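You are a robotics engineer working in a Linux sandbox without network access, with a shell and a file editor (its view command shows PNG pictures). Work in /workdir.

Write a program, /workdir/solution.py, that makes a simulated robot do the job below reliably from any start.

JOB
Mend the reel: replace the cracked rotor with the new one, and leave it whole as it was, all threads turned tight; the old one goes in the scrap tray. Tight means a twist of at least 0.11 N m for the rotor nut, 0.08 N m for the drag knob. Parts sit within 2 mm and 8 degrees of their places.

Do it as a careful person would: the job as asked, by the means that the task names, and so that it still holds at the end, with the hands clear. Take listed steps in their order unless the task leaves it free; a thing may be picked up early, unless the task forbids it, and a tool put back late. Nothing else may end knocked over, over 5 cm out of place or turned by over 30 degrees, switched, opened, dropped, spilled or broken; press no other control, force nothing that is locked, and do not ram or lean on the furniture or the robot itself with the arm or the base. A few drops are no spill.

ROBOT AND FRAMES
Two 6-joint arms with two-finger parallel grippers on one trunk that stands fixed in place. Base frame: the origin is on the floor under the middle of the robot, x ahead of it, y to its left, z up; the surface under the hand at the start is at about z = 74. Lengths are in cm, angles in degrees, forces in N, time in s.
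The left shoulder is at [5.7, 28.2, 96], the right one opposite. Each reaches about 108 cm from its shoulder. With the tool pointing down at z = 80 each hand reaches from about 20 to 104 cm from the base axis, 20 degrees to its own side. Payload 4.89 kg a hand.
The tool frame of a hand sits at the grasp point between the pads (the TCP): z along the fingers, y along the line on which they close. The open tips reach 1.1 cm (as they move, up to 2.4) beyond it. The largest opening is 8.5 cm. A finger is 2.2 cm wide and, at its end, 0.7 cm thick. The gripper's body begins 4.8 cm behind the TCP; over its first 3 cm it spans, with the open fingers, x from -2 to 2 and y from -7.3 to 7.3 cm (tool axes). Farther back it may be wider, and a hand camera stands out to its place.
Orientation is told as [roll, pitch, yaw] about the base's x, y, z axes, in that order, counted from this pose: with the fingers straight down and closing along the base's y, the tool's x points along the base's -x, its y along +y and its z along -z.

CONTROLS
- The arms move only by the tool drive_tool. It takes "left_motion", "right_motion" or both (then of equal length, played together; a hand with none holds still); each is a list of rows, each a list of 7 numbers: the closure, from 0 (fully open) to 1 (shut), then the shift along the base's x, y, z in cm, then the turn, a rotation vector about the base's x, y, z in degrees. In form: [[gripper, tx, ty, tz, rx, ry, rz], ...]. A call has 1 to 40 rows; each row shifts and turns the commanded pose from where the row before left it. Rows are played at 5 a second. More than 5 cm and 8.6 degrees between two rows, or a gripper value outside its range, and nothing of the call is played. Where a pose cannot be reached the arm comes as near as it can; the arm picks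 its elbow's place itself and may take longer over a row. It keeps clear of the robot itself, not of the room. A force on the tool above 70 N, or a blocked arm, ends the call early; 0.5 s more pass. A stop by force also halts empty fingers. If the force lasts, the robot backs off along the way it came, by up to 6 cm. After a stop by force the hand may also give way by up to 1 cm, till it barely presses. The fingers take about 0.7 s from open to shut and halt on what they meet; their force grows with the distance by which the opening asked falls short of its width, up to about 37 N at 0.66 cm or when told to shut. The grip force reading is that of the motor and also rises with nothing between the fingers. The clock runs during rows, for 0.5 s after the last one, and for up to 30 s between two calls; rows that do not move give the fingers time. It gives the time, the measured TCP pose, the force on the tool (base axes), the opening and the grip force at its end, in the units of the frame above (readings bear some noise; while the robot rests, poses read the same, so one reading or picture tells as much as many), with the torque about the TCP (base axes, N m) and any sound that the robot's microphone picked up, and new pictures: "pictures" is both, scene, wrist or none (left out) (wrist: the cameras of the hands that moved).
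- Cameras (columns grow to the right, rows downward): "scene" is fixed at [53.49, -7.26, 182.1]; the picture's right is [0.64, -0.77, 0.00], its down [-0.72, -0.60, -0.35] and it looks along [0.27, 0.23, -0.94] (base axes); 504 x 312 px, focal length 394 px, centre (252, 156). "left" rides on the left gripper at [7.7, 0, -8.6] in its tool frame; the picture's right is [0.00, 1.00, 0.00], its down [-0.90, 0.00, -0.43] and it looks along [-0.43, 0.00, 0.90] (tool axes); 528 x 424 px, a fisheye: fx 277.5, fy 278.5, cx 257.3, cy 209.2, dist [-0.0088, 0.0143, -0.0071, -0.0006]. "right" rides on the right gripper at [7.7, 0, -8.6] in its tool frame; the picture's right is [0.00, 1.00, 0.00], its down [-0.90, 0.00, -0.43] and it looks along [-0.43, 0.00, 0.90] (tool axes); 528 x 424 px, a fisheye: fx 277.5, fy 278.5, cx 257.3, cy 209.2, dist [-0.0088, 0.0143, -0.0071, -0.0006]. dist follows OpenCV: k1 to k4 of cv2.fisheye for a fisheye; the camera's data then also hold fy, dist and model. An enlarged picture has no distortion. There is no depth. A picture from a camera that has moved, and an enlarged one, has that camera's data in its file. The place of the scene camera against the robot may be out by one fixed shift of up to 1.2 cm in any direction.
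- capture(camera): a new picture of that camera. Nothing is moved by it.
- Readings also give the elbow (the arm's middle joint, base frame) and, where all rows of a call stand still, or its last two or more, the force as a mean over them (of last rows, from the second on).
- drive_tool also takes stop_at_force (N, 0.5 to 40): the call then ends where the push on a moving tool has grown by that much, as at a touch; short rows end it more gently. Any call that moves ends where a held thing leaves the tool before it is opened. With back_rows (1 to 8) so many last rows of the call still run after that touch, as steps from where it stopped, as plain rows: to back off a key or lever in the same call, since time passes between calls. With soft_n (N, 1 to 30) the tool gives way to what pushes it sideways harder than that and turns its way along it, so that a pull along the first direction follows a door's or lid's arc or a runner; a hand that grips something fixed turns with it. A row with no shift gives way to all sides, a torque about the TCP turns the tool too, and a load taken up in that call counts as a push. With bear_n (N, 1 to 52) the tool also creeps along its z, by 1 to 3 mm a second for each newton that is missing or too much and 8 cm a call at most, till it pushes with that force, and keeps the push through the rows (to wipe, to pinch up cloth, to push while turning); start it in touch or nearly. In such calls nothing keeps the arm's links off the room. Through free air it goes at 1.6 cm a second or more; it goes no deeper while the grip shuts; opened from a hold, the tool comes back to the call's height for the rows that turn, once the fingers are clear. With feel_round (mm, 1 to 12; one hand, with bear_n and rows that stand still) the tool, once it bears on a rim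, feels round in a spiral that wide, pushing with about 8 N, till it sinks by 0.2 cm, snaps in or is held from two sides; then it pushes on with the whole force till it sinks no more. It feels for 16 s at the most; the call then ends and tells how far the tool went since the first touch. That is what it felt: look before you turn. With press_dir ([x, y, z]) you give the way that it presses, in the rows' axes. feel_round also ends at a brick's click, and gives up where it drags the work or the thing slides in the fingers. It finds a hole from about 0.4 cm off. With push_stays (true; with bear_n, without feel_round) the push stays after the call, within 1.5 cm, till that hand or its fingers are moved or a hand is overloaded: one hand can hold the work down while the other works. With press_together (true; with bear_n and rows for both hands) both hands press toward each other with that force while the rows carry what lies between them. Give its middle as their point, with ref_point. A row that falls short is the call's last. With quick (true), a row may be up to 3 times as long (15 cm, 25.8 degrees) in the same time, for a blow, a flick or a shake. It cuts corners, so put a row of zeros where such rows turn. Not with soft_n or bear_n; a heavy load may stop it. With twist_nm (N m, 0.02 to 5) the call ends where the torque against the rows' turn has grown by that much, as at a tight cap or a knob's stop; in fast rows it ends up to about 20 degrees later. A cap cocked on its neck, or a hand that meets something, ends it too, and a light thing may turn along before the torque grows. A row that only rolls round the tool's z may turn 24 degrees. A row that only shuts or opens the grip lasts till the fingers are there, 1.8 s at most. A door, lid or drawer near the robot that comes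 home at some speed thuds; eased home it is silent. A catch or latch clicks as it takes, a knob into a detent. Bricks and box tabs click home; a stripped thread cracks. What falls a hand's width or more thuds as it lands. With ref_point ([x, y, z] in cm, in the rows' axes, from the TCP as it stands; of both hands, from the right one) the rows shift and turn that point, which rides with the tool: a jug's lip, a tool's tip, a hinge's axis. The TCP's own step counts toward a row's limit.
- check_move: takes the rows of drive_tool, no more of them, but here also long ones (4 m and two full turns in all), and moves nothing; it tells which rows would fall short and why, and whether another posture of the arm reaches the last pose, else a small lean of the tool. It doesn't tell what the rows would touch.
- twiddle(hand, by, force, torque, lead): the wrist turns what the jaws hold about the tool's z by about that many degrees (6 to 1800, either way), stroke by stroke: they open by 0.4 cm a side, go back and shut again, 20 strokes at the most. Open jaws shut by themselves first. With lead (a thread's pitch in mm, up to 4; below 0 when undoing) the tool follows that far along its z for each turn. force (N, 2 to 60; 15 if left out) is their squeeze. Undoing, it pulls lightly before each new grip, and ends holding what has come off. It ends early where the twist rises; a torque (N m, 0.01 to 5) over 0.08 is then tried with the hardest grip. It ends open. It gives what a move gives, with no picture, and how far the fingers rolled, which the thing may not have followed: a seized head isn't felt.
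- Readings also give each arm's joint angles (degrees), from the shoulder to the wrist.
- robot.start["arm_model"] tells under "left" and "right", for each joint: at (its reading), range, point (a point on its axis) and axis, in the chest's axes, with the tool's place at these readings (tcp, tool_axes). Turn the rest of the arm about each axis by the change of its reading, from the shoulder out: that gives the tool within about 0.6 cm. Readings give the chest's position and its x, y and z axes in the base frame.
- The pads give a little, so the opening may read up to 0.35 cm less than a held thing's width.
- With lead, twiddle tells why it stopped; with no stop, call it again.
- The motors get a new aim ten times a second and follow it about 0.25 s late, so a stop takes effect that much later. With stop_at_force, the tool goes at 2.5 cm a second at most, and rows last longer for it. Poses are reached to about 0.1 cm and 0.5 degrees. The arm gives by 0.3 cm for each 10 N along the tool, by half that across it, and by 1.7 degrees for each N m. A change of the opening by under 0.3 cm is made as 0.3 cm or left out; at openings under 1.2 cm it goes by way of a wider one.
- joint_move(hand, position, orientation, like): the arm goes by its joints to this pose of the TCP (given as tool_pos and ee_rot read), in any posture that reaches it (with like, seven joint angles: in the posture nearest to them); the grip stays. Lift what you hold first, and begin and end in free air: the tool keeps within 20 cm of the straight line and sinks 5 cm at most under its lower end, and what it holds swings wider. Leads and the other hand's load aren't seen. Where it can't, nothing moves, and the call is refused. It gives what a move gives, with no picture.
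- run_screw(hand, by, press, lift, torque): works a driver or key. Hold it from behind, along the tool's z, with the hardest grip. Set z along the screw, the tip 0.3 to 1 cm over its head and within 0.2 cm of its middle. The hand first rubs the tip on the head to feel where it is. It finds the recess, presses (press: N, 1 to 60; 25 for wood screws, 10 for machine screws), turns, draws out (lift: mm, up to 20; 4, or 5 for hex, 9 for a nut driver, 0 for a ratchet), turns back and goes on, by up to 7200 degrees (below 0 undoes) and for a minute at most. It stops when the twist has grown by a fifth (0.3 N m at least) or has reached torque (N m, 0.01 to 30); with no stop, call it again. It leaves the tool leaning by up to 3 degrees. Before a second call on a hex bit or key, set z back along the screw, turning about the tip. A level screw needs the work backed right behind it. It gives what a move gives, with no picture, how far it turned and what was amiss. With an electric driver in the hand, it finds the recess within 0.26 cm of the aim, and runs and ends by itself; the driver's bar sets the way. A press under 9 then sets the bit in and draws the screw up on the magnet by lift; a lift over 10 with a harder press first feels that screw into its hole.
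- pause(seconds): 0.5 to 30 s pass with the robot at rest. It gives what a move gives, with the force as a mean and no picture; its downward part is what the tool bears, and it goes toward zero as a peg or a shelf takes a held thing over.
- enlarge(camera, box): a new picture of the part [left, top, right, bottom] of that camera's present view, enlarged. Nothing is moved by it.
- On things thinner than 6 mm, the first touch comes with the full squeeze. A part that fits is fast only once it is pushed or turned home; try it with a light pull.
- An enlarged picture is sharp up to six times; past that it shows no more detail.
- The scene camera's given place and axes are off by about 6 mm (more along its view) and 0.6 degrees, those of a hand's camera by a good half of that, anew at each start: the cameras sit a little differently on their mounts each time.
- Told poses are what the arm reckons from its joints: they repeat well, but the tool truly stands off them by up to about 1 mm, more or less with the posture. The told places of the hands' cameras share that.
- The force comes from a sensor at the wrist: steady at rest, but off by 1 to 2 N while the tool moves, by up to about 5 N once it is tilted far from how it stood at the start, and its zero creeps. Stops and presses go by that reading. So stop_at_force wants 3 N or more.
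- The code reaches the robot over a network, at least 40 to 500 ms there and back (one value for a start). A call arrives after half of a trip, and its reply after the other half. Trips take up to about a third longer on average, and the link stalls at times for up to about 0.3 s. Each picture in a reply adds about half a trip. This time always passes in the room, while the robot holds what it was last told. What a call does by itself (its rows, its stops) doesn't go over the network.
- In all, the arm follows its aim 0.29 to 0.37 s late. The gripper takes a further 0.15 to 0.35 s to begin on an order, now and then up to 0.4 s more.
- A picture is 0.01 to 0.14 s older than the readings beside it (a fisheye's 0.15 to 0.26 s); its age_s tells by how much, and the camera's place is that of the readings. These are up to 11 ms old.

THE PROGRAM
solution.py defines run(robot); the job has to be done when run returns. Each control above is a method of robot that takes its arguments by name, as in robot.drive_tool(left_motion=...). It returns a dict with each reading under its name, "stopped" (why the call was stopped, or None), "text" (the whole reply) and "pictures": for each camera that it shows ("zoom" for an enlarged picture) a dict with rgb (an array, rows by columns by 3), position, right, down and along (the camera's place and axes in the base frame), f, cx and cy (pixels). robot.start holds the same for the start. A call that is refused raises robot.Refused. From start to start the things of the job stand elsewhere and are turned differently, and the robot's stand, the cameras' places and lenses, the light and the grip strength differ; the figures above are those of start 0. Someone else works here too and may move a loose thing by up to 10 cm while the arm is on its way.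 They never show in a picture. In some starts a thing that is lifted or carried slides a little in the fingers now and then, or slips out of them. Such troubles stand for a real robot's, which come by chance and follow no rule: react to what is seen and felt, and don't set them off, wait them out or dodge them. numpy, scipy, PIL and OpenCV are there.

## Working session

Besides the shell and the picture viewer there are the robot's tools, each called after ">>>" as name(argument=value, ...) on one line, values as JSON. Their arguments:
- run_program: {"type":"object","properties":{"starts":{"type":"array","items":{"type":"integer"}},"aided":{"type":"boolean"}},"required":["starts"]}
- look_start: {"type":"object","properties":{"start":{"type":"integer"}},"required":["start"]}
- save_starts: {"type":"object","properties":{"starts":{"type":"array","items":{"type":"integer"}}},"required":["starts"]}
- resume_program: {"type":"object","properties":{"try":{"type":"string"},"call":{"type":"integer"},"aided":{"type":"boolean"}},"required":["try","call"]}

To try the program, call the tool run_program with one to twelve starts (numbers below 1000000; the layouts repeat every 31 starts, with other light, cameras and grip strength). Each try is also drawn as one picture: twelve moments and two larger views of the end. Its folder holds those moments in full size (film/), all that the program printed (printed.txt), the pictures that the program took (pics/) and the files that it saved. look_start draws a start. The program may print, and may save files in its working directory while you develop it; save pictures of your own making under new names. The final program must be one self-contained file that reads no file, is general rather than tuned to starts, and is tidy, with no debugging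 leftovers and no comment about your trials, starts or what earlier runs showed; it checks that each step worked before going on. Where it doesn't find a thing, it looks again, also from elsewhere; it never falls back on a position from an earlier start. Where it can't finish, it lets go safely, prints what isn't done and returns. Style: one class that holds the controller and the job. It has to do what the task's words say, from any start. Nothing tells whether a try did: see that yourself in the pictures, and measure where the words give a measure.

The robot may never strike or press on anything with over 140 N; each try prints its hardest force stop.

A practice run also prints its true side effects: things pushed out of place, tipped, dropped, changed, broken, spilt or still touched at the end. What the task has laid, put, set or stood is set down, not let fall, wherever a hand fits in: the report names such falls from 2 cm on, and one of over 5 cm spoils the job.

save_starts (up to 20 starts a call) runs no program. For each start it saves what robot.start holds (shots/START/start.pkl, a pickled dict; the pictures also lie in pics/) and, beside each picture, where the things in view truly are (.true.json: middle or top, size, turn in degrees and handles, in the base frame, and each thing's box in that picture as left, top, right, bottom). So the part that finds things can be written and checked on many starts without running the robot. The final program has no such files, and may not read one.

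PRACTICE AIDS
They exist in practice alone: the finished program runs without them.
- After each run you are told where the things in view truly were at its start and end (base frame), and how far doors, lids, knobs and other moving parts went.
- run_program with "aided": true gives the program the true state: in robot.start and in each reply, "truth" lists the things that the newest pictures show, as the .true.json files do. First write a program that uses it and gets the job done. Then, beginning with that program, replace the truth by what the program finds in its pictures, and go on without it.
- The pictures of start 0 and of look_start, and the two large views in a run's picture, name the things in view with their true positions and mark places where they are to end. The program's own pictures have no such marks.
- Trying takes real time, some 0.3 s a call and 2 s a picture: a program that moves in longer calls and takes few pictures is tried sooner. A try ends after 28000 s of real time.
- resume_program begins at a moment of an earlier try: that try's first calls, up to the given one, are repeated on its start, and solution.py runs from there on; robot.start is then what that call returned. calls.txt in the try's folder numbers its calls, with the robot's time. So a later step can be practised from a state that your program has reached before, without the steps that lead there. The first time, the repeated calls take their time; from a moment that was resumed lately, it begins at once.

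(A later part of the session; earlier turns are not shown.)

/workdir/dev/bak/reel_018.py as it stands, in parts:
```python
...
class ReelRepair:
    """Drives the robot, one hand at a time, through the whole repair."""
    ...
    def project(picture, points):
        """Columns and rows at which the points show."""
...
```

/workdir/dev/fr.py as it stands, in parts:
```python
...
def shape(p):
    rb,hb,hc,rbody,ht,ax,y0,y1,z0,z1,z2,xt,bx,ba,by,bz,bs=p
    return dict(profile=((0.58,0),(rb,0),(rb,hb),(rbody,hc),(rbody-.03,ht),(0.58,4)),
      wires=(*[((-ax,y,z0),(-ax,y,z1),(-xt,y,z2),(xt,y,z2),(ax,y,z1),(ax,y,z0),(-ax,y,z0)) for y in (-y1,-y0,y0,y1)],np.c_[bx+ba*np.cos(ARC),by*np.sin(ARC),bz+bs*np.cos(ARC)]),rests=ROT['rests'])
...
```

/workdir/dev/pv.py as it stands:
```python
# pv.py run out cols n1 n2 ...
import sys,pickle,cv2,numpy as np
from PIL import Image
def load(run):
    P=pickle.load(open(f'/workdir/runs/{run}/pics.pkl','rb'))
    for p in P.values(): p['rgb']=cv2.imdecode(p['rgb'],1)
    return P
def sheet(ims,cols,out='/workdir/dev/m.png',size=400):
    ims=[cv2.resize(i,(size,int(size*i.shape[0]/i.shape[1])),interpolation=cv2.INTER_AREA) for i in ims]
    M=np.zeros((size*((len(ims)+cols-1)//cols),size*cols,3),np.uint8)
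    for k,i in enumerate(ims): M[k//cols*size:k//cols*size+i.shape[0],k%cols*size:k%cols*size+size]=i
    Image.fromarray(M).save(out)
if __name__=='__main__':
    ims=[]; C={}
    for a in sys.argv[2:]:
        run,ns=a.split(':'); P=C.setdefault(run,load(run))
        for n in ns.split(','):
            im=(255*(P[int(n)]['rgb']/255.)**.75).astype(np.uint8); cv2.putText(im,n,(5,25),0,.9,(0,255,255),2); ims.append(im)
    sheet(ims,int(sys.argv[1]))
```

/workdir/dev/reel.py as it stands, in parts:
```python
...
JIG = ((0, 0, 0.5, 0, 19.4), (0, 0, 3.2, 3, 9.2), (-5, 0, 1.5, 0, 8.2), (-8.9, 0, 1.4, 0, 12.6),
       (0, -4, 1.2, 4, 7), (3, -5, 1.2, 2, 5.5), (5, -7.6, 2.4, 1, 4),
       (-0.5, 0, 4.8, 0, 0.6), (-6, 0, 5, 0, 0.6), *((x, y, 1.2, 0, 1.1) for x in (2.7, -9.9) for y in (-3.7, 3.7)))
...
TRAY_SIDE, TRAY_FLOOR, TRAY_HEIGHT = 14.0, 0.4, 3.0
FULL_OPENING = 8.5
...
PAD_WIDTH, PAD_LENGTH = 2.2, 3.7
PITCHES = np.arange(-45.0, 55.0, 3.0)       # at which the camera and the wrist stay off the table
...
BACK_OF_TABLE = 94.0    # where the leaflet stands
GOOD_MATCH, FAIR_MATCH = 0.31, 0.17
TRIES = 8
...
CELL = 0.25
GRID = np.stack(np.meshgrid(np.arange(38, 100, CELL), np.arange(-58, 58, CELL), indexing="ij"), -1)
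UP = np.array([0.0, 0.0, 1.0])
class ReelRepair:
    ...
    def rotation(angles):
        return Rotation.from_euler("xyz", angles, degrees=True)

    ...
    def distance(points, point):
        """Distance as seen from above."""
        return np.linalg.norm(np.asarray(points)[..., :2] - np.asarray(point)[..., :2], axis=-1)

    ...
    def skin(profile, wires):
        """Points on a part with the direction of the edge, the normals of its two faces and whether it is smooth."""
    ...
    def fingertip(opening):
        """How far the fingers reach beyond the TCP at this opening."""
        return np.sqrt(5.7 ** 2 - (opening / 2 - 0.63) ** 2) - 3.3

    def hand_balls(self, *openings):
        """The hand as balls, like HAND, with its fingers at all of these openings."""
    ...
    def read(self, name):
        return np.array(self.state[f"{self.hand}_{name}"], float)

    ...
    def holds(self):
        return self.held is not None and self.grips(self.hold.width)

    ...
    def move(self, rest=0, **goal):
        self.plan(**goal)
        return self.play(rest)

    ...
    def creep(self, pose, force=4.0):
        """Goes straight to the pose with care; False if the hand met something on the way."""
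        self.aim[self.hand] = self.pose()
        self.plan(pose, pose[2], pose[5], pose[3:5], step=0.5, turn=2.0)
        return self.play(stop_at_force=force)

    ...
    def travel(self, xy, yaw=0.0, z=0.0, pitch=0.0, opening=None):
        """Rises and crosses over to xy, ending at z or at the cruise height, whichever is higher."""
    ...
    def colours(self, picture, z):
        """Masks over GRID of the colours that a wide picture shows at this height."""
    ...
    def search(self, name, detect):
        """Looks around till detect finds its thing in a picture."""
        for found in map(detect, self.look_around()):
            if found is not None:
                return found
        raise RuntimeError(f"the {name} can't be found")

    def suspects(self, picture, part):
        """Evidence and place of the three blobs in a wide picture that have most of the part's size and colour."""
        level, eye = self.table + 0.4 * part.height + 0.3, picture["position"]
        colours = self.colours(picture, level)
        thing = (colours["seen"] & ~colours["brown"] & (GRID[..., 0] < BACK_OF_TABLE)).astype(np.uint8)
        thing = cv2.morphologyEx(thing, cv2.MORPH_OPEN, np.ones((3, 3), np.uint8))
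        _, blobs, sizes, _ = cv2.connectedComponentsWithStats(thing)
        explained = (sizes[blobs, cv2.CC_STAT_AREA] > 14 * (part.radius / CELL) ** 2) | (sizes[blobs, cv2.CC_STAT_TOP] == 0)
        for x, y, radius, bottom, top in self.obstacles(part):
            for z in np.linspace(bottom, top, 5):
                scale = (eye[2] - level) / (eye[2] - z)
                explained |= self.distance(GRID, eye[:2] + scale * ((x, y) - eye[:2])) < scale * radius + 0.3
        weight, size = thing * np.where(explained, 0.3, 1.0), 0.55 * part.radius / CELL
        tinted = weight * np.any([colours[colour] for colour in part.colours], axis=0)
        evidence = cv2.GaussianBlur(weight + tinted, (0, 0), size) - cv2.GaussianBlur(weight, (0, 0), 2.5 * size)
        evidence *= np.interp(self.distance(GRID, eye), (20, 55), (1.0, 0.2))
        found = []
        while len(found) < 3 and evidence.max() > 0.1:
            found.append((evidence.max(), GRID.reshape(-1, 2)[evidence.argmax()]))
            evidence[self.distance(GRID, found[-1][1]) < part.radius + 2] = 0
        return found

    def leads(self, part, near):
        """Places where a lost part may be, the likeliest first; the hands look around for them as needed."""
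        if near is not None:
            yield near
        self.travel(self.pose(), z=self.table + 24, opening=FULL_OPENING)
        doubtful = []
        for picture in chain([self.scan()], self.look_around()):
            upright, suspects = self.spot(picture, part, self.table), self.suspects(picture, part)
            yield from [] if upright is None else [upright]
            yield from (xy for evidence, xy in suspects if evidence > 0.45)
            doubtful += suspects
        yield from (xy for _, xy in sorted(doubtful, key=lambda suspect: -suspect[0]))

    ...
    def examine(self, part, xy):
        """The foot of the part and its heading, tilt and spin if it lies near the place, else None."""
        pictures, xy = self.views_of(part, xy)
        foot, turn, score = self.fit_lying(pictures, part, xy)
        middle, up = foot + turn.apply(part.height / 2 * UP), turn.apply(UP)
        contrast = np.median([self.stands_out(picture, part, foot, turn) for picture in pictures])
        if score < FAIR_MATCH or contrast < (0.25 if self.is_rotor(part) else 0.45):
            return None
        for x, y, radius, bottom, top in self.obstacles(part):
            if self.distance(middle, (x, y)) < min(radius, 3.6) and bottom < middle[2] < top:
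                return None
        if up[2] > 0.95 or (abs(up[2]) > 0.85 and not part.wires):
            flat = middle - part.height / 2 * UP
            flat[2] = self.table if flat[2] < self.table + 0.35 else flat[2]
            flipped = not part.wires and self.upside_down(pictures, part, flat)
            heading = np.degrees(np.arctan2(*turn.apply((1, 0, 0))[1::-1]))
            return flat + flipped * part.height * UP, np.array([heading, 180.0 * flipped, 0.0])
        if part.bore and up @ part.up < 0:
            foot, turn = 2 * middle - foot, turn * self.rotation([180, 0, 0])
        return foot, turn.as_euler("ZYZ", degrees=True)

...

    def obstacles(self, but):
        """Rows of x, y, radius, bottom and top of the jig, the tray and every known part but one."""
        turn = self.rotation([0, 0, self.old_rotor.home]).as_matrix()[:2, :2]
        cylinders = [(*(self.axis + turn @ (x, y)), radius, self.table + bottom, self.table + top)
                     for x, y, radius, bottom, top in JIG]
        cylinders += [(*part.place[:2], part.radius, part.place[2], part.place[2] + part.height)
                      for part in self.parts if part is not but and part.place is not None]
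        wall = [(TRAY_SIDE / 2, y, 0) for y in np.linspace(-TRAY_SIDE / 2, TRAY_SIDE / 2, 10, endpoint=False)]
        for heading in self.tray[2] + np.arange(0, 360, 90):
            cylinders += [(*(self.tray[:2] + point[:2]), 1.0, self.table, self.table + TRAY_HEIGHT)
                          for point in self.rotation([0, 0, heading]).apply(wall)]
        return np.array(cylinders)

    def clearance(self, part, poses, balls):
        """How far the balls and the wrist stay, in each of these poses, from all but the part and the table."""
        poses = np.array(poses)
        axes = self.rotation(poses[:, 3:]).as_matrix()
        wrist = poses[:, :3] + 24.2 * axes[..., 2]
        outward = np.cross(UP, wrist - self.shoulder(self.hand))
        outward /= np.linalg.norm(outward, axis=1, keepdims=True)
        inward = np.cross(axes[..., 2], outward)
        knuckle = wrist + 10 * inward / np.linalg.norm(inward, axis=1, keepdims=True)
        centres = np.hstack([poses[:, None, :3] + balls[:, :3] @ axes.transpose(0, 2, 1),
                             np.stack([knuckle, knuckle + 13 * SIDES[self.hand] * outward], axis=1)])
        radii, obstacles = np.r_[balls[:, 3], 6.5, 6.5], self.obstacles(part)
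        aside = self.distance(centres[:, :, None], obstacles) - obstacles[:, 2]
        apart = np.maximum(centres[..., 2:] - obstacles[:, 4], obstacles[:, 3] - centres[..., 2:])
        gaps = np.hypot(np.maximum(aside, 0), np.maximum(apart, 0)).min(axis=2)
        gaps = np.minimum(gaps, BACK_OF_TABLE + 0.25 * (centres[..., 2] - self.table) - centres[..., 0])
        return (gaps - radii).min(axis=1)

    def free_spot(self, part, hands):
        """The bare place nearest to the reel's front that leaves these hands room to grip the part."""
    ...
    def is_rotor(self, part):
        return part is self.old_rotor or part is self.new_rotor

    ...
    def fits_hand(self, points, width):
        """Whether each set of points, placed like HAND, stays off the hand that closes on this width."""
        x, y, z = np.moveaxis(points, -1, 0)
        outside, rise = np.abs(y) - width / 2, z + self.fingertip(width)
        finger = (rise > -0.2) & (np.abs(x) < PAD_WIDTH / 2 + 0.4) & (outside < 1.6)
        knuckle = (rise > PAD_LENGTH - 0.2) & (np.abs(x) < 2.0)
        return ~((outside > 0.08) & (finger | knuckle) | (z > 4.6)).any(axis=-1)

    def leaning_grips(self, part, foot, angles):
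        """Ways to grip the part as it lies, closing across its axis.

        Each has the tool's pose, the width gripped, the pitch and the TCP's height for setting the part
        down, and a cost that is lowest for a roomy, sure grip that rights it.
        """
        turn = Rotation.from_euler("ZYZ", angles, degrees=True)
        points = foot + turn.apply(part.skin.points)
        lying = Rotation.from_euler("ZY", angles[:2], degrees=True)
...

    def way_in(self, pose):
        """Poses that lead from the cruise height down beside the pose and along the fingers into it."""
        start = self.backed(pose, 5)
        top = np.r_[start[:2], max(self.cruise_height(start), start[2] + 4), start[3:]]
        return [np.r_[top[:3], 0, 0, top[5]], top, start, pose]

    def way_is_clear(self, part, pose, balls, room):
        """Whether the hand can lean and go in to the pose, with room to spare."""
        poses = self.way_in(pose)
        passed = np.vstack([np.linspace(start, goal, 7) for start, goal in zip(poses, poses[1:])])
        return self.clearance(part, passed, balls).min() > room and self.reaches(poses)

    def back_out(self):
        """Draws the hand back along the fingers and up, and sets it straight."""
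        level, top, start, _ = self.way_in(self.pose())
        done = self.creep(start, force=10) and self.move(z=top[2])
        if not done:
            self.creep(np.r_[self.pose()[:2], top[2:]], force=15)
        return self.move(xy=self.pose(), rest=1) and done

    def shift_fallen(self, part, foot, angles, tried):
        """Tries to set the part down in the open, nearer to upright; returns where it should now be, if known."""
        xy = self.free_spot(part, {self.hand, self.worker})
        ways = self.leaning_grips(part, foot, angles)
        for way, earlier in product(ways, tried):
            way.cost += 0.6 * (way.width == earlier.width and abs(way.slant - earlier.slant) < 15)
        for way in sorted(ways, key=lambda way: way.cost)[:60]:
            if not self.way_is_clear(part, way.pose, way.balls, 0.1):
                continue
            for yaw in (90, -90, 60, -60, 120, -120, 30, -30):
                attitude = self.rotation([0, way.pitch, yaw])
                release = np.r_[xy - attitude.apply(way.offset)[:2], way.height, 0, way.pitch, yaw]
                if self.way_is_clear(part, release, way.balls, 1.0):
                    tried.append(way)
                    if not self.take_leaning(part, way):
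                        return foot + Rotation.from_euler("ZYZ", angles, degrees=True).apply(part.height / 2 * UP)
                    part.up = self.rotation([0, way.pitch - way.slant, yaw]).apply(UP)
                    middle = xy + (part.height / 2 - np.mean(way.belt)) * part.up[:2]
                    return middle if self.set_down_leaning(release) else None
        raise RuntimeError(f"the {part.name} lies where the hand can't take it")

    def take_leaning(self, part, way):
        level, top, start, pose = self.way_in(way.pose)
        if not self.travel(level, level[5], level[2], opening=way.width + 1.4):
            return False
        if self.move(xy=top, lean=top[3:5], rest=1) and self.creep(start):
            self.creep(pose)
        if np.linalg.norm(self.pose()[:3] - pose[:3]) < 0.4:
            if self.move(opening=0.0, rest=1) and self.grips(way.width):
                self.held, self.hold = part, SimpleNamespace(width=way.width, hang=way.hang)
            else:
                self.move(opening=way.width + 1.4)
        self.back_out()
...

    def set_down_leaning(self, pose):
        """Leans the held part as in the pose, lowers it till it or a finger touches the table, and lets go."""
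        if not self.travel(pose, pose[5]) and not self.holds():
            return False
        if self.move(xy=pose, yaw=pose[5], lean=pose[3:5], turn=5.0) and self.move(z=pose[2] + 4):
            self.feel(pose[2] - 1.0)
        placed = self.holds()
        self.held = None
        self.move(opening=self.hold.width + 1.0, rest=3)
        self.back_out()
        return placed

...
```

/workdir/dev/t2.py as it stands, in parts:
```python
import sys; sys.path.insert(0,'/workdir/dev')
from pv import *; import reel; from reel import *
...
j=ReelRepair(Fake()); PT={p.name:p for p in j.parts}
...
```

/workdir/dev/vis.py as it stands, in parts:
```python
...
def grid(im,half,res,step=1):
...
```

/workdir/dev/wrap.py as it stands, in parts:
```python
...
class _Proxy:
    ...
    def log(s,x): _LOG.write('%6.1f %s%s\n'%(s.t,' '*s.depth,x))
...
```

```bash
cd /workdir/dev; cat > mk3.py <<'E'
# collects, for every lost part, the wide pictures of its search with the true state
import sys,re,pickle,numpy as np,glob
out=[]
for run in sorted(glob.glob('/workdir/runs/01[78]_*')):
    P=pickle.load(open(run+'/pics.pkl','rb')); T={}; cur=None
    for l in open(run+'/log.txt'):
        m=re.search(r'table ([\d.]+) axis (\[.*?\]) tray (\[.*?\]) worker (\w+)',l)
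        if m: S=dict(table=float(m[1]),axis=eval(m[2]),tray=eval(m[3]),worker=m[4])
        m=re.search(r'> find \(([a-z ]+),None',l)
        if m: cur=dict(S,run=run.split('/')[-1],t=float(l.split()[0]),name=m[1],wide=[],truth=None); out.append(cur)
        m=re.search(r'(enlarge|capture).* pic(\d+)',l)
        if m and int(m[2]) in P:
            p=P[int(m[2])]; T.update(p['truth'])
            if cur is not None:
                n={'new rotor':'rotor'}.get(cur['name'],cur['name'])
                if n in p['truth']: cur['truth']=p['truth'][n]
                if m[1]=='capture' and len(cur['wide'])<6: cur['wide'].append(p)
                cur['all']=dict(T)
        if '< find ' in l or 'RESULT' in l: cur=None
pickle.dump(out,open('lost.pkl','wb')); print(len(out),sum(len(d['wide']) for d in out))
E
python3 mk3.py
cat > t19.py <<'E'
from t2 import *
def lost():
    X=pickle.load(open('/workdir/dev/lost.pkl','rb'))
    for d in X:
        for p in d['wide']:
            if p['rgb'].ndim<3: p['rgb']=cv2.imdecode(p['rgb'],1)
    return X
def setup(d):
    j.axis=np.array(d['axis']); j.tray=np.array(d['tray']); j.worker=j.hand=d['worker']; j.old_rotor.home=180.; j.table=d['table']
    for p in j.parts:
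        t=d['all'].get({'new rotor':'rotor'}.get(p.name,p.name)); p.place=None; p.on_reel=False
        if t and p.name!=d['name']:
            c=np.array(t['centre'][:2])
            if j.is_rotor(p) and t['tilt']<5: b=np.radians(t['yaw']-90); c=c-1.3*np.array([np.cos(b),np.sin(b)])
            p.place=np.r_[c,t['foot_top_z'][0]]; p.on_reel=p.place[2]>80
if __name__=='__main__':
    hit=[];false=[]
    for i,d in enumerate(lost()):
        setup(d); c=d['truth']['centre'] if d['truth'] else (0,0,0); p=PT[d['name']]; out=[]; show=False
        for w in d['wide']:
            seen=j.colours(w,75)['seen'][j.distance(GRID,c)<.3].any() and c[2]>70
            S=j.suspects(w,p); ok=[e for e,q in S if j.distance(q,c)<p.radius+1.5]; bad=[(e,q) for e,q in S if j.distance(q,c)>=p.radius+1.5]
            if seen: hit.append(max(ok+[0]))
            false.append(max([e for e,q in bad]+[0]))
            o=('*%.2f'%max(ok+[0]) if seen else '-')+''.join(' (%.0f,%.0f)%.2f'%(*q,e) for e,q in bad[:1] if e>.3)
            out.append(o); show|=(seen and max(ok+[0])<.45) or false[-1]>.4
        if show: print(i,d['run'][9:],d['name'][-5:],np.round(c[:2]),'|'.join(out))
    hit,false=np.array(hit),np.array(false)
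    print('seen',len(hit),'>.45',(hit>.45).sum(),'>.3',(hit>.3).sum(),'>0',(hit>0).sum(),' false of',len(false),'>.45',(false>.45).sum(),'>.3',(false>.3).sum(),'>.2',(false>.2).sum())
E
python3 t19.py
```

```text
130 333
3 1 wheel [70. 12.] *0.54 (61,6)0.45|- (61,24)0.44|*1.19 (61,6)0.44
7 10  knob [55. 10.] *1.33 (64,23)0.43|*1.29 (62,21)0.34
9 10 pacer [68. -4.] *0.00 (52,-6)0.36|*0.00 (58,-2)0.49|*0.94|*1.33
10 10 wheel [ 69. -11.] *0.62 (55,11)0.45|*0.00 (77,-23)0.39
11 10 r nut [60. -2.] *1.07 (74,-27)0.45|*1.08
22 12 pacer [76. 13.] - (71,-13)0.30|*0.41|*0.38 (71,-13)0.35|*0.26 (50,42)0.30|- (64,-23)0.31|-
25 12 rotor [ 50. -14.] *0.38|*0.70|-|- (73,-19)0.43|- (76,-21)0.47|-
26 12 rotor [74. -2.] *0.58 (73,-19)0.51|*0.54 (73,-19)0.54
30 16 wheel [64.  1.] *0.77 (62,6)0.45|*1.26 (62,6)0.45
41 3 spool [ 38. -27.] -|*0.40|- (80,-8)0.33|- (79,-3)0.35|-|*0.43
43 3 pacer [52.  4.] *1.08 (50,8)0.56|*1.34 (50,32)0.31
44 3 wheel [64.  2.] *1.32 (64,-8)0.56|*1.12 (51,22)0.56
45 3 r nut [0 0] - (56,2)1.11|- (56,2)1.06
46 3 rotor [0 0] - (60,13)0.54|- (61,13)0.60
47 3 rotor [0 0] - (61,13)0.59|- (61,13)0.55
48 8  knob [ 50. -10.] *1.13 (72,26)0.43|*1.12 (38,2)0.40
49 8 spool [58. 19.] *1.38 (39,2)0.53|*1.37
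50 8 spool [59.  1.] *1.33 (40,-6)0.57
51 8 pacer [0 0] - (74,12)1.10|- (74,12)1.42
52 8 wheel [58. 17.] *0.87 (73,3)0.54|- (46,-9)0.46|- (43,27)0.44|*0.92 (40,38)0.83
53 8 r nut [0 0] - (55,12)1.10|- (56,12)1.17
54 8 rotor [0 0] - (64,19)0.62|- (64,18)0.67
55 8 rotor [0 0] - (48,43)0.55|- (49,43)0.45
59 62 spool [69.  1.] *1.32 (72,-3)0.44|*1.31
60 62 pacer [0 0] - (59,14)0.40|- (59,14)0.41
64 64  knob [77. -3.] - (41,7)0.77|-|- (43,1)0.42|*0.88 (89,21)0.30|*1.38 (89,42)0.41
67 64 spool [0 0] - (83,8)0.35|- (60,-2)0.81|- (60,1)1.39
71 66 pacer [40. 12.] *1.44|*1.42 (48,27)0.50
72 66 rotor [85. 11.] *0.32 (80,-21)0.45|*0.45|*0.62 (81,-20)0.38
73 66 wheel [53.  2.] *1.37 (62,6)0.45|*1.35
75 67  knob [62. -5.] *1.26 (74,-13)0.65|*1.25 (51,-14)0.37
76 67  knob [ 50. -15.] *1.29 (64,-7)0.61|*1.32
77 67 spool [60. -6.] *1.39 (65,-4)0.41|*1.42
78 67 pacer [ 62. -16.] *0.39 (51,-10)0.41|*0.38 (68,-7)0.51|*0.36 (84,-12)0.49|*0.00 (76,-14)0.54|*0.00 (66,-5)0.48|*0.38 (60,-18)0.35
79 67 rotor [69. 12.] *0.52 (64,-22)0.41|*0.56
80 67 rotor [70. 14.] *0.51 (67,-23)0.52|*0.64
81 67 wheel [65. -8.] *1.47 (75,-14)1.25|*1.40 (76,-15)1.34
82 67 r nut [69. -2.] *1.27 (76,-13)0.44|*1.21 (69,-12)0.48
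85 68 spool [34. 17.] - (72,30)0.34|- (72,31)0.40|- (79,7)0.35|- (72,31)0.34|-|- (58,-58)0.57
87 68 wheel [70. 15.] *0.86 (59,-1)0.45|*0.71 (59,-1)0.45
88 69  knob [66. -4.] *1.26 (51,10)0.43|*1.24 (51,-20)0.34
90 69 rotor [72. -7.] - (62,-26)0.32|*0.38|*0.57 (66,-24)0.38|*0.42 (67,-25)0.46
93 69 wheel [0 0] - (66,-4)0.45|- (50,15)0.47|- (66,-4)0.45|- (55,-58)0.71|- (66,-4)0.44|- (66,16)0.62
98 71 wheel [60.  8.] *1.20 (65,8)0.45|*1.12 (65,8)0.45
99 71 rotor [72. 46.] *0.20 (76,-18)0.43|*0.47|*0.64
101 73 spool [68. -8.] *1.34 (72,-10)0.43|*1.31 (72,-11)0.35
103 73 wheel [58.  6.] *1.06 (64,49)0.61|*1.29 (67,44)0.73
104 73 wheel [50. -2.] - (62,36)0.64|-|- (74,42)0.38|- (61,11)0.35|- (64,3)1.13|*1.30 (61,11)0.45
107 73 r nut [0 0] - (59,-8)1.11|- (59,-8)1.15
108 75 rotor [86.  2.] -|*0.36|*0.44 (84,-19)0.32|-|-|*0.00 (75,-54)0.77
109 75  knob [68. 15.] *1.30 (65,55)0.38|*1.29 (76,56)0.54
110 75  knob [66. 22.] *1.01 (64,58)0.62|*1.01 (64,58)0.84
111 75 spool [68. 23.] *1.35 (64,58)0.62|*1.35 (53,50)0.73
112 75 pacer [77. 14.] -|*1.28|*0.39 (57,42)0.35
113 75 wheel [65.  5.] *1.37 (62,14)0.45|*1.29 (76,44)0.65
117 76 spool [54. -8.] - (92,14)0.98|- (92,24)1.34|- (92,24)1.33
119 76 pacer [ 23. -85.] - (66,-5)0.42|- (66,-26)0.41|-|- (50,-56)0.39|-|- (66,30)0.35
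123 77 spool [57.  2.] - (83,2)0.34|*1.28 (93,25)0.58|*1.35
124 77 rotor [66. -1.] *0.56 (69,-16)0.41|*0.53 (72,-16)0.55
126 79  knob [75. 10.] *0.90|*1.18 (88,-22)0.56
127 79 spool [0 0] - (64,-10)1.19|- (64,-8)1.35
128 79 pacer [63.  8.] *1.41 (46,-1)0.50|*1.43
129 79 pacer [77.  8.] *0.00 (78,-18)0.34|*0.26|*0.00 (66,-20)0.33|*0.00 (41,9)0.31|-|-
seen 232 >.45 205 >.3 220 >0 223  false of 333 >.45 77 >.3 182 >.2 242
```

```bash
cd /workdir/dev; python3 - <<'E'
s=open('reel.py').read()
a=s.index('    def suspects(self, picture, part):'); b=s.index('    def leads(self, part, near):')
s=s[:a]+'''    def suspects(self, picture, part):
        """Evidence and place of the three blobs in a wide picture that have most of the part's size and colour."""
        level, eye = self.table + 0.4 * part.height + 0.3, picture["position"]
        colours, known = self.colours(picture, level), np.zeros(self.bare.shape, bool)
        for x, y, radius, bottom, top in self.obstacles(part) if "red" not in part.colours else ():
            for z in np.linspace(bottom, top, 5):
                scale = (eye[2] - level) / (eye[2] - z)
                known |= self.distance(GRID, eye[:2] + scale * ((x, y) - eye[:2])) < scale * radius + 0.3
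        thing = colours["seen"] & ~colours["brown"] & (GRID[..., 0] < BACK_OF_TABLE)
        for z in (self.table, self.table + TRAY_HEIGHT):
            thing &= ~(colours["red"] & self.within_tray(eye[:2] + (GRID - eye[:2]) * (eye[2] - z) / (eye[2] - level)))
        weights = []
        for mask in (thing, thing & np.any([colours[colour] for colour in part.colours], axis=0)):
            mask = cv2.morphologyEx(mask.astype(np.uint8), cv2.MORPH_OPEN, np.ones((3, 3), np.uint8))
            _, blobs, sizes, _ = cv2.connectedComponentsWithStats(mask)
            large = sizes[blobs, cv2.CC_STAT_AREA] > 14 * (part.radius / CELL) ** 2
            off_table = np.isin(blobs, np.r_[blobs[0], blobs[:, 0], blobs[:, -1]])
            weights.append(mask * np.where(known | large | off_table, 0.3, 1.0))
        size = 0.55 * part.radius / CELL
        evidence = cv2.GaussianBlur(sum(weights), (0, 0), size) - cv2.GaussianBlur(weights[0], (0, 0), 2.5 * size)
        evidence *= np.interp(self.distance(GRID, eye), (20, 55), (1.0, 0.2))
        found = []
        while len(found) < 3 and evidence.max() > 0.1:
            found.append((evidence.max(), GRID.reshape(-1, 2)[evidence.argmax()]))
            evidence[self.distance(GRID, found[-1][1]) < part.radius + 2] = 0
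        return found

'''+s[b:]
s=s.replace('''    def obstacles(self, but):
''','''    def within_tray(self, points):
        cos, sin = np.cos(np.radians(self.tray[2])), np.sin(np.radians(self.tray[2]))
        return np.abs((points[..., :2] - self.tray[:2]) @ ((cos, -sin), (sin, cos))).max(axis=-1) < TRAY_SIDE / 2 + 0.5

    def obstacles(self, but):
''')
s=s.replace("(0, -4, 1.2, 4, 7), (3, -5, 1.2, 2, 5.5), (5, -7.6, 2.4, 1, 4),","(0, -4, 1.2, 4, 7), (3, -5, 1.2, 2, 5.5), (4.8, -5.1, 0.8, 1.5, 4), (5, -7.6, 2.4, 1, 4),")
open('reel.py','w').write(s)
E
python3 t19.py | grep -v "\[0 0\]"
```

```text
2 1 pacer [68. 22.] *1.42 (73,-22)0.56|*1.40 (78,46)0.35
3 1 wheel [70. 12.] *0.54 (61,6)0.45|- (79,49)0.37|*1.19 (61,6)0.44
4 1 r nut [56. 14.] *1.24 (62,27)0.48|*1.17 (59,27)0.39
7 10  knob [55. 10.] *1.33 (64,23)0.43|*1.29 (62,21)0.34
9 10 pacer [68. -4.] *0.00 (62,-5)0.72|*0.00 (58,-2)0.49|*0.83 (63,17)0.53|*1.33 (67,31)0.32
10 10 wheel [ 69. -11.] *0.62 (55,11)0.45|*0.00 (78,-23)0.41
13 10 rotor [68. 26.] -|*0.44|*0.48
22 12 pacer [76. 13.] - (64,-24)0.96|*1.38 (64,-24)0.46|*1.28 (64,-24)0.86|*0.86 (50,42)0.30|- (65,-24)0.94|- (65,-24)0.71
25 12 rotor [ 50. -14.] *0.38|*0.68|-|-|- (76,-22)0.45|-
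30 16 wheel [64.  1.] *0.77 (62,6)0.45|*1.26 (51,12)0.48
31 16 r nut [56. -2.] *1.11 (53,5)0.38|*1.07 (53,5)0.51
34 16 rotor [63. 18.] *0.45|*0.44
41 3 spool [ 38. -27.] -|*0.40|- (80,-8)0.33|- (79,-3)0.35|-|*0.43
43 3 pacer [52.  4.] *0.58 (67,-8)0.45|*1.33 (50,32)0.31
44 3 wheel [64.  2.] *1.32 (64,-8)0.56|*1.12 (49,-8)0.39
48 8  knob [ 50. -10.] *1.12 (72,26)0.43|*1.12 (38,2)0.40
49 8 spool [58. 19.] *1.38 (39,2)0.53|*1.37
50 8 spool [59.  1.] *1.33 (40,-6)0.57
52 8 wheel [58. 17.] *0.86 (73,3)0.54|- (46,-9)0.46|- (43,27)0.44|*0.92 (40,38)0.83
59 62 spool [69.  1.] *1.32 (72,-3)0.44|*1.31
61 62 pacer [73. 13.] *1.37 (93,25)0.53|*1.42 (58,15)0.49
64 64  knob [77. -3.] - (41,7)0.77|-|- (43,1)0.42|*0.90|*1.39 (89,42)0.41
71 66 pacer [40. 12.] *1.42|*1.40 (48,27)0.50
72 66 rotor [85. 11.] *0.31|*0.45|*0.60
73 66 wheel [53.  2.] *1.37 (62,6)0.45|*1.35
75 67  knob [62. -5.] *1.26 (74,-13)0.65|*1.25
76 67  knob [ 50. -15.] *1.29 (64,-7)0.61|*1.32
78 67 pacer [ 62. -16.] *0.00 (56,-28)0.62|*0.00 (56,-28)0.91|*0.00 (84,-12)0.49|*0.00 (76,-14)0.54|*0.00 (66,-5)0.48|*0.00 (56,-29)0.61
81 67 wheel [65. -8.] *1.47 (75,-14)1.25|*1.40 (76,-15)1.34
82 67 r nut [69. -2.] *1.27 (76,-13)0.44|*1.19 (69,-12)0.48
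86 68 pacer [-86. -69.] - (72,37)0.35|- (78,30)0.49|- (78,-21)0.32|- (78,25)0.32|- (60,-1)0.39|- (78,-21)0.49
87 68 wheel [70. 15.] *0.86 (59,-1)0.45|*0.71 (59,-1)0.45
90 69 rotor [72. -7.] -|*0.37|*0.58|*0.42
92 69 pacer [70.  2.] *1.34 (50,5)0.50|*1.38 (66,-21)0.38
96 71 pacer [57. 16.] *1.33 (70,-10)0.66|*1.31 (64,7)0.50
97 71 pacer [67. 20.] *1.45 (66,7)0.51|*1.42 (72,-10)0.59
98 71 wheel [60.  8.] *1.20 (65,8)0.45|*1.12 (65,8)0.45
99 71 rotor [72. 46.] *0.15|*0.45|*0.61
101 73 spool [68. -8.] *1.33 (72,-10)0.43|*1.31 (72,-11)0.35
102 73 pacer [48.  5.] *1.36 (63,4)0.41|*1.42
103 73 wheel [58.  6.] *1.06 (64,49)0.61|*1.29 (67,44)0.73
104 73 wheel [50. -2.] - (62,36)0.64|-|- (74,42)0.38|- (61,11)0.35|- (64,3)1.13|*1.30 (61,11)0.45
108 75 rotor [86.  2.] -|*0.36|*0.42|-|-|*0.40
109 75  knob [68. 15.] *1.28 (65,55)0.38|*1.29 (68,54)0.51
110 75  knob [66. 22.] *1.01|*1.01 (52,51)0.65
111 75 spool [68. 23.] *1.34 (55,58)0.34|*1.35 (53,50)0.73
112 75 pacer [77. 14.] -|*1.37 (79,-12)0.37|*0.99 (81,-12)0.69
113 75 wheel [65.  5.] *1.37 (62,26)0.92|*1.29 (62,26)0.93
117 76 spool [54. -8.] - (92,14)0.98|- (92,24)1.34|- (92,24)1.33
119 76 pacer [ 23. -85.] - (66,-5)0.42|- (56,-6)0.44|- (82,-30)0.39|- (68,-37)0.46|- (69,-31)0.99|- (89,17)0.36
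123 77 spool [57.  2.] - (83,2)0.34|*1.28 (93,25)0.58|*1.35
125 77 pacer [29. 23.] - (68,-12)0.50|- (72,-6)0.31|- (68,-11)0.48|-|-|- (55,34)0.37
126 79  knob [75. 10.] *0.90|*1.18 (88,-22)0.56
128 79 pacer [63.  8.] *1.41 (46,-1)0.50|*1.43
129 79 pacer [77.  8.] *0.58 (79,1)0.50|*0.68 (83,2)0.32|*0.38 (84,6)0.30|*0.00 (78,27)0.35|-|- (70,-35)0.36
seen 232 >.45 206 >.3 221 >0 222  false of 333 >.45 94 >.3 177 >.2 224
```

```bash
cd /workdir/dev; python3 - <<'E'
s=open('reel.py').read()
s=s.replace('''self.obstacles(part) if "red" not in part.colours else ():
            for z in np.linspace(bottom, top, 5):
                scale = (eye[2] - level) / (eye[2] - z)
                known |= self.distance(GRID, eye[:2] + scale * ((x, y) - eye[:2])) < scale * radius + 0.3
''','''self.obstacles(part):
            for z in np.linspace(bottom, top, 5):
                scale = (eye[2] - level) / (eye[2] - z)
                known |= self.distance(GRID, eye[:2] + scale * ((x, y) - eye[:2])) < scale * radius + 0.3
        if "red" in part.colours:
            known = self.distance(GRID, self.tray) < TRAY_SIDE
''')
s=s.replace("        size = 0.55 * part.radius / CELL\n","        size = 0.55 * min(part.radius, 3.6) / CELL\n")
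open('reel.py','w').write(s)
E
sed -i 's/max(ok+\[0\])<.45) or false\[-1\]>.4/max(ok+[0])<.5) or false[-1]>.5/; s/>\.45/>.5/g' t19.py; python3 t19.py | grep -v "\[0 0\]"
```

```text
9 10 pacer [68. -4.] *0.00 (62,-5)0.72|*0.00 (58,-2)0.49|*0.83 (63,17)0.53|*1.33 (67,31)0.32
10 10 wheel [ 69. -11.] *0.62 (55,11)0.45|*0.00 (78,-23)0.41
22 12 pacer [76. 13.] - (72,-4)0.41|*1.38 (71,-6)0.36|*1.28 (72,-3)0.54|*0.86 (50,42)0.30|-|-
25 12 rotor [ 50. -14.] *0.52|*1.02|-|- (92,-17)0.39|- (76,-21)0.55|-
31 16 r nut [56. -2.] *1.11 (53,5)0.38|*1.07 (53,5)0.51
41 3 spool [ 38. -27.] -|*0.40|- (80,-8)0.33|- (79,-3)0.35|-|*0.43
44 3 wheel [64.  2.] *1.32 (64,-8)0.56|*1.12 (49,-8)0.39
49 8 spool [58. 19.] *1.38 (39,2)0.53|*1.37
50 8 spool [59.  1.] *1.33 (40,-6)0.57
52 8 wheel [58. 17.] *0.86 (73,3)0.54|- (46,-9)0.46|- (43,27)0.44|*0.92 (40,38)0.83
61 62 pacer [73. 13.] *1.37 (93,25)0.53|*1.42 (58,15)0.49
64 64  knob [77. -3.] - (41,7)0.77|-|- (43,1)0.42|*0.90|*1.39 (89,42)0.41
75 67  knob [62. -5.] *1.26 (74,-13)0.65|*1.25
76 67  knob [ 50. -15.] *1.29 (64,-7)0.61|*1.32
78 67 pacer [ 62. -16.] *0.00 (50,-2)0.47|*0.00 (68,-7)0.51|*0.00 (84,-12)0.49|*0.00 (76,-14)0.55|*0.00 (76,-14)0.52|*0.00 (76,-13)0.32
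81 67 wheel [65. -8.] *1.47 (75,-14)1.25|*1.40 (76,-15)1.34
92 69 pacer [70.  2.] *1.34 (50,5)0.50|*1.38 (66,-8)0.30
97 71 pacer [67. 20.] *1.45 (66,7)0.51|*1.42 (73,34)0.53
99 71 rotor [72. 46.] *0.24|*0.71|*0.89
103 73 wheel [58.  6.] *1.06 (64,49)0.61|*1.29 (67,44)0.73
104 73 wheel [50. -2.] - (62,36)0.64|-|- (74,42)0.38|- (61,11)0.35|- (64,3)1.13|*1.30 (61,11)0.45
109 75  knob [68. 15.] *1.28 (65,55)0.38|*1.29 (68,54)0.51
110 75  knob [66. 22.] *1.01|*1.01 (52,51)0.65
111 75 spool [68. 23.] *1.34 (55,58)0.34|*1.35 (53,50)0.73
113 75 wheel [65.  5.] *1.37 (62,26)0.92|*1.29 (62,26)0.93
117 76 spool [54. -8.] - (92,14)0.98|- (92,24)1.34|- (92,24)1.33
123 77 spool [57.  2.] - (83,2)0.34|*1.28 (93,25)0.58|*1.35
126 79  knob [75. 10.] *0.90|*1.18 (88,-22)0.56
129 79 pacer [77.  8.] *0.58 (79,1)0.50|*0.68 (83,2)0.32|*0.38 (84,6)0.30|*0.00 (78,27)0.35|-|-
seen 232 >.5 218 >.3 221 >0 222  false of 333 >.5 62 >.3 174 >.2 229
```

```bash
cd /workdir/dev; python3 - <<'E'
s=open('reel.py').read()
a=s.index('    def leaning_grips(self, part, foot, angles):'); b=s.index('    def way_in(self, pose):')
s=s[:a]+'''    def closings(self, part, foot, angles):
        """Attitude, middle, width, line of touch and risk of each way in which the fingers can close on the part.

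        They close across its axis on one of its belts, or pinch it from any side.
        """
        turn = Rotation.from_euler("ZYZ", angles, degrees=True)
        axis = turn.apply(UP)
        for low, high, width in part.belts:
            sides = angles[2] + np.array([0, 180]) if width > 7 else range(0, 360, 15)
            slants = [(*angles[:2], side) for side in sides]
            for side, slant in product(Rotation.from_euler("ZYZ", slants, degrees=True), range(-180, 180, 9)):
                attitude = side * self.rotation([0, slant, 0])
                yield attitude, foot + (low + high) / 2 * axis, width, (high - low) * attitude.inv().apply(axis), 0.0
        middle = foot + np.mean(part.profile, axis=0)[1] * axis
        for pitch, yaw in product(PITCHES[::3], range(-135, 136, 15)):
            attitude = self.rotation([0, pitch, yaw])
            x, y, _ = attitude.inv().apply(foot + turn.apply(part.skin.points) - middle).T
            y = y[np.abs(x) < PAD_WIDTH / 2 + 0.4]
            yield attitude, middle + attitude.apply((0, (y.min() + y.max()) / 2, 0)), np.ptp(y), 0.7 * UP, 3.0

    def leaning_grips(self, part, foot, angles):
        """Ways to grip the part as it lies.

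        Each has the tool's pose, the width gripped, the part's middle and axis as the hand holds them, the pitch and
        the TCP's height for setting it down, and a cost that is lowest for a roomy, sure grip that rights it.
        """
        turn = Rotation.from_euler("ZYZ", angles, degrees=True)
        points = foot + turn.apply(part.skin.points)
        across, depth = (grid.ravel() for grid in np.meshgrid(np.arange(-1.2, 1.3, 0.15), np.arange(0, 2.1, 0.15)))
        ups = np.c_[-np.sin(np.radians(PITCHES)), np.zeros(len(PITCHES)), np.cos(np.radians(PITCHES))]
        for attitude, contact, width, line, risk in self.closings(part, foot, angles):
            lean = np.degrees(np.arccos(np.clip(attitude.apply(UP)[2], -1, 1)))
            if lean > PITCHES[-1] + 0.5 or abs(attitude.as_euler("xyz", degrees=True)[2]) > 140 or width > 7.9:
                continue
            balls = self.hand_balls(width + 0.4, min(width + 1.4, FULL_OPENING))
            offsets = np.c_[across, np.zeros(len(across)), depth - self.fingertip(width)]
            length, line = np.linalg.norm(line), np.linspace(-line / 2, line / 2, 21)
            on_pad = length * np.mean((np.abs(across[:, None] + line[:, 0]) < PAD_WIDTH / 2)
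                                      & (np.abs(depth[:, None] + line[:, 2] - PAD_LENGTH / 2) < PAD_LENGTH / 2), axis=1)
            places, local = contact - attitude.apply(offsets), attitude.inv().apply(points - contact)
            above = places[:, 2] + (attitude.apply(balls[:, :3])[:, 2] - balls[:, 3]).min() - self.table
            usable = np.flatnonzero((on_pad > min(0.38, 0.9 * length)) & (above > 0.12))
            usable = usable[self.fits_hand(local + offsets[usable, None], width)]
            if not len(usable):
                continue
            poses = np.c_[places[usable], np.tile(attitude.as_euler("xyz", degrees=True), (len(usable), 1))]
            room, edge = self.clearance(part, poses, balls), np.minimum(PAD_WIDTH / 2 - np.abs(across), depth)
            taking = (risk + 0.01 * lean + 2 * max(width + 1.4 - FULL_OPENING, 0)
                      + np.where(room > 0.1, np.maximum(1 - room, 0), np.inf)
                      + (0.8 * np.maximum(0.6 - edge, 0) + 4 * np.maximum(0.7 - on_pad, 0))[usable])
            axis = attitude.inv().apply(turn.apply(UP))
            tilts = np.degrees(np.arccos(np.clip(ups @ axis, -1, 1)))
            hangs = -(offsets[usable] @ ups.T + (local @ ups.T).min(axis=0))
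            drops = np.maximum((balls[:, 3:] - balls[:, :3] @ ups.T).max(axis=0) - hangs, 0)
            costs = (taking[:, None] + np.where(drops < 1.2, 1.2 * drops, np.inf) + 0.01 * np.abs(PITCHES)
                     + np.where(tilts < part.steady - 12, 0.03 * tilts, 5 + 0.06 * np.abs(tilts - 90)))
            which, pitch = np.unravel_index(costs.argmin(), costs.shape)
            if np.isfinite(costs.min()):
                pose = poses[which]
                yield SimpleNamespace(
                    cost=costs.min(), pose=pose, width=width, balls=balls, axis=axis, across=attitude.apply((0, 1, 0)),
                    middle=attitude.inv().apply(foot + turn.apply(part.height / 2 * UP) - pose[:3]),
                    pitch=PITCHES[pitch], height=self.table + hangs[which, pitch] + drops[which, pitch],
                    hang=np.linalg.norm(points - pose[:3], axis=1).max(), missed=False)

'''+s[b:]
a=s.index('    def back_out(self):'); b=s.index('    def set_down_leaning(self, pose):')
s=s[:a]+'''    def back_out(self):
        """Draws the hand back along the fingers and up, letting go of what is caught, and sets it straight."""
        _, top, start, _ = self.way_in(self.pose())
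        if not (self.creep(start, force=10) and self.move(z=top[2])):
            if not self.creep(np.r_[self.pose()[:2], top[2:]], force=15):
                self.held = None
                self.move(opening=self.read("width") + 1.0)
                if not (self.creep(start, force=15) and self.creep(top, force=15)):
                    raise RuntimeError("the hand is caught")
        self.move(xy=self.pose(), rest=1)

    def shift_fallen(self, part, foot, angles, tried):
        """Tries to set the part down in the open, nearer to upright; returns where it should now be, if known."""
        xy = self.free_spot(part, {self.hand, self.worker})
        ways = list(self.leaning_grips(part, foot, angles))
        for way, earlier in product(ways, tried):
            way.cost += 0.6 * (way.width == earlier.width and way.axis @ earlier.axis > 0.96)
            way.cost += 2.0 * (earlier.missed and abs(way.across @ earlier.across) > 0.9)
        for way in sorted(ways, key=lambda way: way.cost):
            if not self.way_is_clear(part, way.pose, way.balls, 0.1):
                continue
            for yaw in (90, -90, 60, -60, 120, -120, 30, -30):
                attitude = self.rotation([0, way.pitch, yaw])
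                release = np.r_[xy - attitude.apply(way.middle)[:2], way.height, 0, way.pitch, yaw]
                if self.way_is_clear(part, release, way.balls, 1.0):
                    tried.append(way)
                    way.missed = not self.take_leaning(part, way)
                    if way.missed:
                        return way.pose[:3] + self.rotation(way.pose[3:]).apply(way.middle)
                    part.up = attitude.apply(way.axis)
                    return xy if self.set_down_leaning(release) else None
        raise RuntimeError(f"the {part.name} lies where the hand can't take it")

    def take_leaning(self, part, way):
        level, top, start, pose = self.way_in(way.pose)
        if not self.travel(level, level[5], level[2], opening=way.width + 1.4):
            return False
        if self.move(xy=top, lean=top[3:5], rest=1) and self.creep(start):
            self.creep(pose)
        if np.linalg.norm(self.pose()[:3] - pose[:3]) < 0.4:
            if self.move(opening=0.0, rest=3) and 0.5 < self.read("width") < way.width + 0.4:
                self.held = part
                self.hold = SimpleNamespace(offset=way.hang * UP, width=self.read("width"), hang=way.hang, turn=0.0)
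            else:
                self.move(opening=way.width + 1.4)
        self.back_out()
        return self.holds()

'''+s[b:]
s=s.replace('''        gaps = np.minimum(gaps, BACK_OF_TABLE + 0.25 * (centres[..., 2] - self.table) - centres[..., 0])
''','''        back = max(BACK_OF_TABLE, part.place[0] + part.radius)
        gaps = np.minimum(gaps, back + 0.25 * (centres[..., 2] - self.table) - centres[..., 0])
''')
s=s.replace('''        if score < FAIR_MATCH or contrast < (0.25 if self.is_rotor(part) else 0.45):
''','''        if score < (FAIR_MATCH if contrast > (0.25 if self.is_rotor(part) else 0.45) else SURE_MATCH):
''')
s=s.replace("GOOD_MATCH, FAIR_MATCH = 0.31, 0.17","FAIR_MATCH, GOOD_MATCH, SURE_MATCH = 0.17, 0.31, 0.5")
s=s.replace("if evidence > 0.45)","if evidence > 0.5)")
open('reel.py','w').write(s)
E
cat > t20.py <<'E'
from t19 import *
import time,warnings; warnings.simplefilter('ignore')
X=lost()
cases=[(126,[74.45,9.49,76.17],[59.75,142.79,87.37]),(108,[88.98,3.16,76.66],[-157.48,98.03,-165.26]),(72,[85.31,14.13,77.74],[-112.13,76.18,88.89]),(72,[94.59,25.45,74.01],[-10.88,0,0])]
for hd in (0,45,90,135): cases.append((129,np.array([76.9,8.5,74.8])-.5*np.array([np.cos(np.radians(hd)),np.sin(np.radians(hd)),0]),[hd,90,0]))
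for hd in (0,45,90,135): cases.append((22,np.array([76,13,74.8])-.5*np.array([np.cos(np.radians(hd)),np.sin(np.radians(hd)),0]),[hd,90,0]))
cases.append((128,[60,10,74.8],[30,90,0]))
j.reaches=lambda poses:True
for i,f,a in cases:
    d=X[i]; setup(d); p=PT[d['name']]; f=np.array(f,float); a=np.array(a,float); p.place=f
    if i==129: PT['drag knob'].place=None
    t0=time.time(); W=sorted(j.leaning_grips(p,f,a),key=lambda w:w.cost); t1=time.time()
    C=[w for w in W if j.way_is_clear(p,w.pose,w.balls,.1)]
    print(i,d['name'][-5:],'axis',j.axis,a.round(),len(W),len(C),'%.1fs %.1fs'%(t1-t0,time.time()-t1),['c%.1f w%.1f %s p%d'%(w.cost,w.width,w.pose[3:].round(),w.pitch) for w in C[:1]+[w for w in C if w.width not in [b[2] for b in p.belts]][:1]])
E
python3 t20.py
```

```text
126  knob axis [81.99  5.06] [ 60. 143.  87.] 29 29 7.2s 0.1s ['c8.3 w3.8 [ 27. -48.  14.] p54', 'c10.8 w4.0 [ -0. -18.  30.] p-45']
108 rotor axis [82.03 15.01] [-157.   98. -165.] 30 28 2.5s 0.1s ['c8.5 w6.7 [  0. -36. 105.] p9', 'c8.5 w6.7 [  0. -36. 105.] p9']
72 rotor axis [81.99  4.92] [-112.   76.   89.] 83 82 9.1s 0.4s ['c1.9 w5.2 [  29.    2. -103.] p-45', 'c8.2 w5.8 [   0.  -18. -135.] p-3']
72 rotor axis [81.99  4.92] [-11.   0.   0.] 119 119 2.5s 0.5s ['c0.0 w4.2 [ 0.  0. 49.] p0', 'c3.2 w7.2 [ 0.  0. 30.] p0']
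129 pacer axis [81.99  5.06] [ 0. 90.  0.] 0 0 1.8s 0.0s []
129 pacer axis [81.99  5.06] [45. 90.  0.] 0 0 1.9s 0.0s []
129 pacer axis [81.99  5.06] [90. 90.  0.] 0 0 1.8s 0.0s []
129 pacer axis [81.99  5.06] [135.  90.   0.] 0 0 1.8s 0.0s []
22 pacer axis [81.97  4.96] [ 0. 90.  0.] 0 0 2.0s 0.0s []
22 pacer axis [81.97  4.96] [45. 90.  0.] 0 0 2.0s 0.0s []
22 pacer axis [81.97  4.96] [90. 90.  0.] 0 0 2.1s 0.0s []
22 pacer axis [81.97  4.96] [135.  90.   0.] 0 0 2.1s 0.0s []
128 pacer axis [81.99  5.06] [30. 90.  0.] 42 40 1.7s 0.2s ['c7.3 w1.9 [   0.    0. -120.] p54', 'c7.3 w1.9 [   0.    0. -120.] p54']
```

```bash
cd /workdir/dev; cat > t21.py <<'E'
from t2 import *
P=load('018_start79'); Q=load('017_start12')
j.axis=np.array([81.99,5.06]); j.table=74.
def grid(pic,z,box,k=3):
    im=(255*(pic['rgb']/255.)**.75).astype(np.uint8)
    xs=np.arange(box[0],box[1],1/25); ys=np.arange(box[2],box[3],1/25)
    G=np.stack(np.meshgrid(xs,ys,indexing='ij'),-1); W=np.dstack([j.axis[0]-G[...,0],j.axis[1]-G[...,1],np.full(G.shape[:2],74+z)])
    o=cv2.remap(im,j.project(pic,W).astype(np.float32),None,cv2.INTER_CUBIC)
    for x in range(box[0],box[1],2): cv2.line(o,(0,(x-box[0])*25),(999,(x-box[0])*25),(0,200,255),1); cv2.putText(o,str(x),(2,(x-box[0])*25+12),0,.45,(255,255,255),1)
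    for y in range(box[2],box[3],2): cv2.line(o,((y-box[2])*25,0),((y-box[2])*25,999),(0,200,255),1); cv2.putText(o,str(y),((y-box[2])*25+2,24),0,.45,(255,255,255),1)
    return o
box=(-6,10,-12,4)
for n in (18,19,20,21,73,77): print(n,(np.r_[j.axis,74]-P[n]['position']).round(1))
ims=[grid(P[18],2.5,box),grid(P[73],2.5,box),grid(P[73],.6,box),grid(P[19],2.5,box),grid(P[20],2.5,box),grid(P[21],2.5,box)]
sheet(ims,3)
E
python3 t21.py
python3 - <<'E'
import sys; sys.path.insert(0,'/workdir/dev'); import os; os.chdir('/workdir/dev')
from t19 import *
import importlib.util
sp=importlib.util.spec_from_file_location('o','bak/reel_018.py'); o=importlib.util.module_from_spec(sp); sp.loader.exec_module(o)
d=lost()[128]; setup(d); p=PT[d['name']]; f=np.array([60,10,74.8]); p.place=f
print([(q.name,q.place) for q in j.parts])
W=sorted(o.ReelRepair.leaning_grips(j,p,f,np.array([30.,90,0])),key=lambda w:w.cost); print(len(W),[(round(w.cost,2),w.pose.round(1)) for w in W[:2]])
E
```

```text
18 [ 15.4  -4.6 -32.4]
19 [ 15.4  -4.6 -32.4]
20 [  4.3   1.6 -32.5]
21 [  4.4 -11.1 -32.5]
73 [  7.4   0.  -32.4]
77 [ 23.3 -19.9 -42.2]
[('drag knob', array([74.8, 10.1, 73.1])), ('spool', array([61. , 14.2, 74. ])), ('spool spacer', array([60. , 10. , 74.8])), ('click wheel', array([82. ,  5. , 88.5])), ('rotor nut', array([82. ,  5. , 87.2])), ('cracked rotor', array([81.999802  ,  4.97731187, 83.2       ])), ('new rotor', array([77.80035992, 30.57558602, 74.        ]))]
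0 []
```

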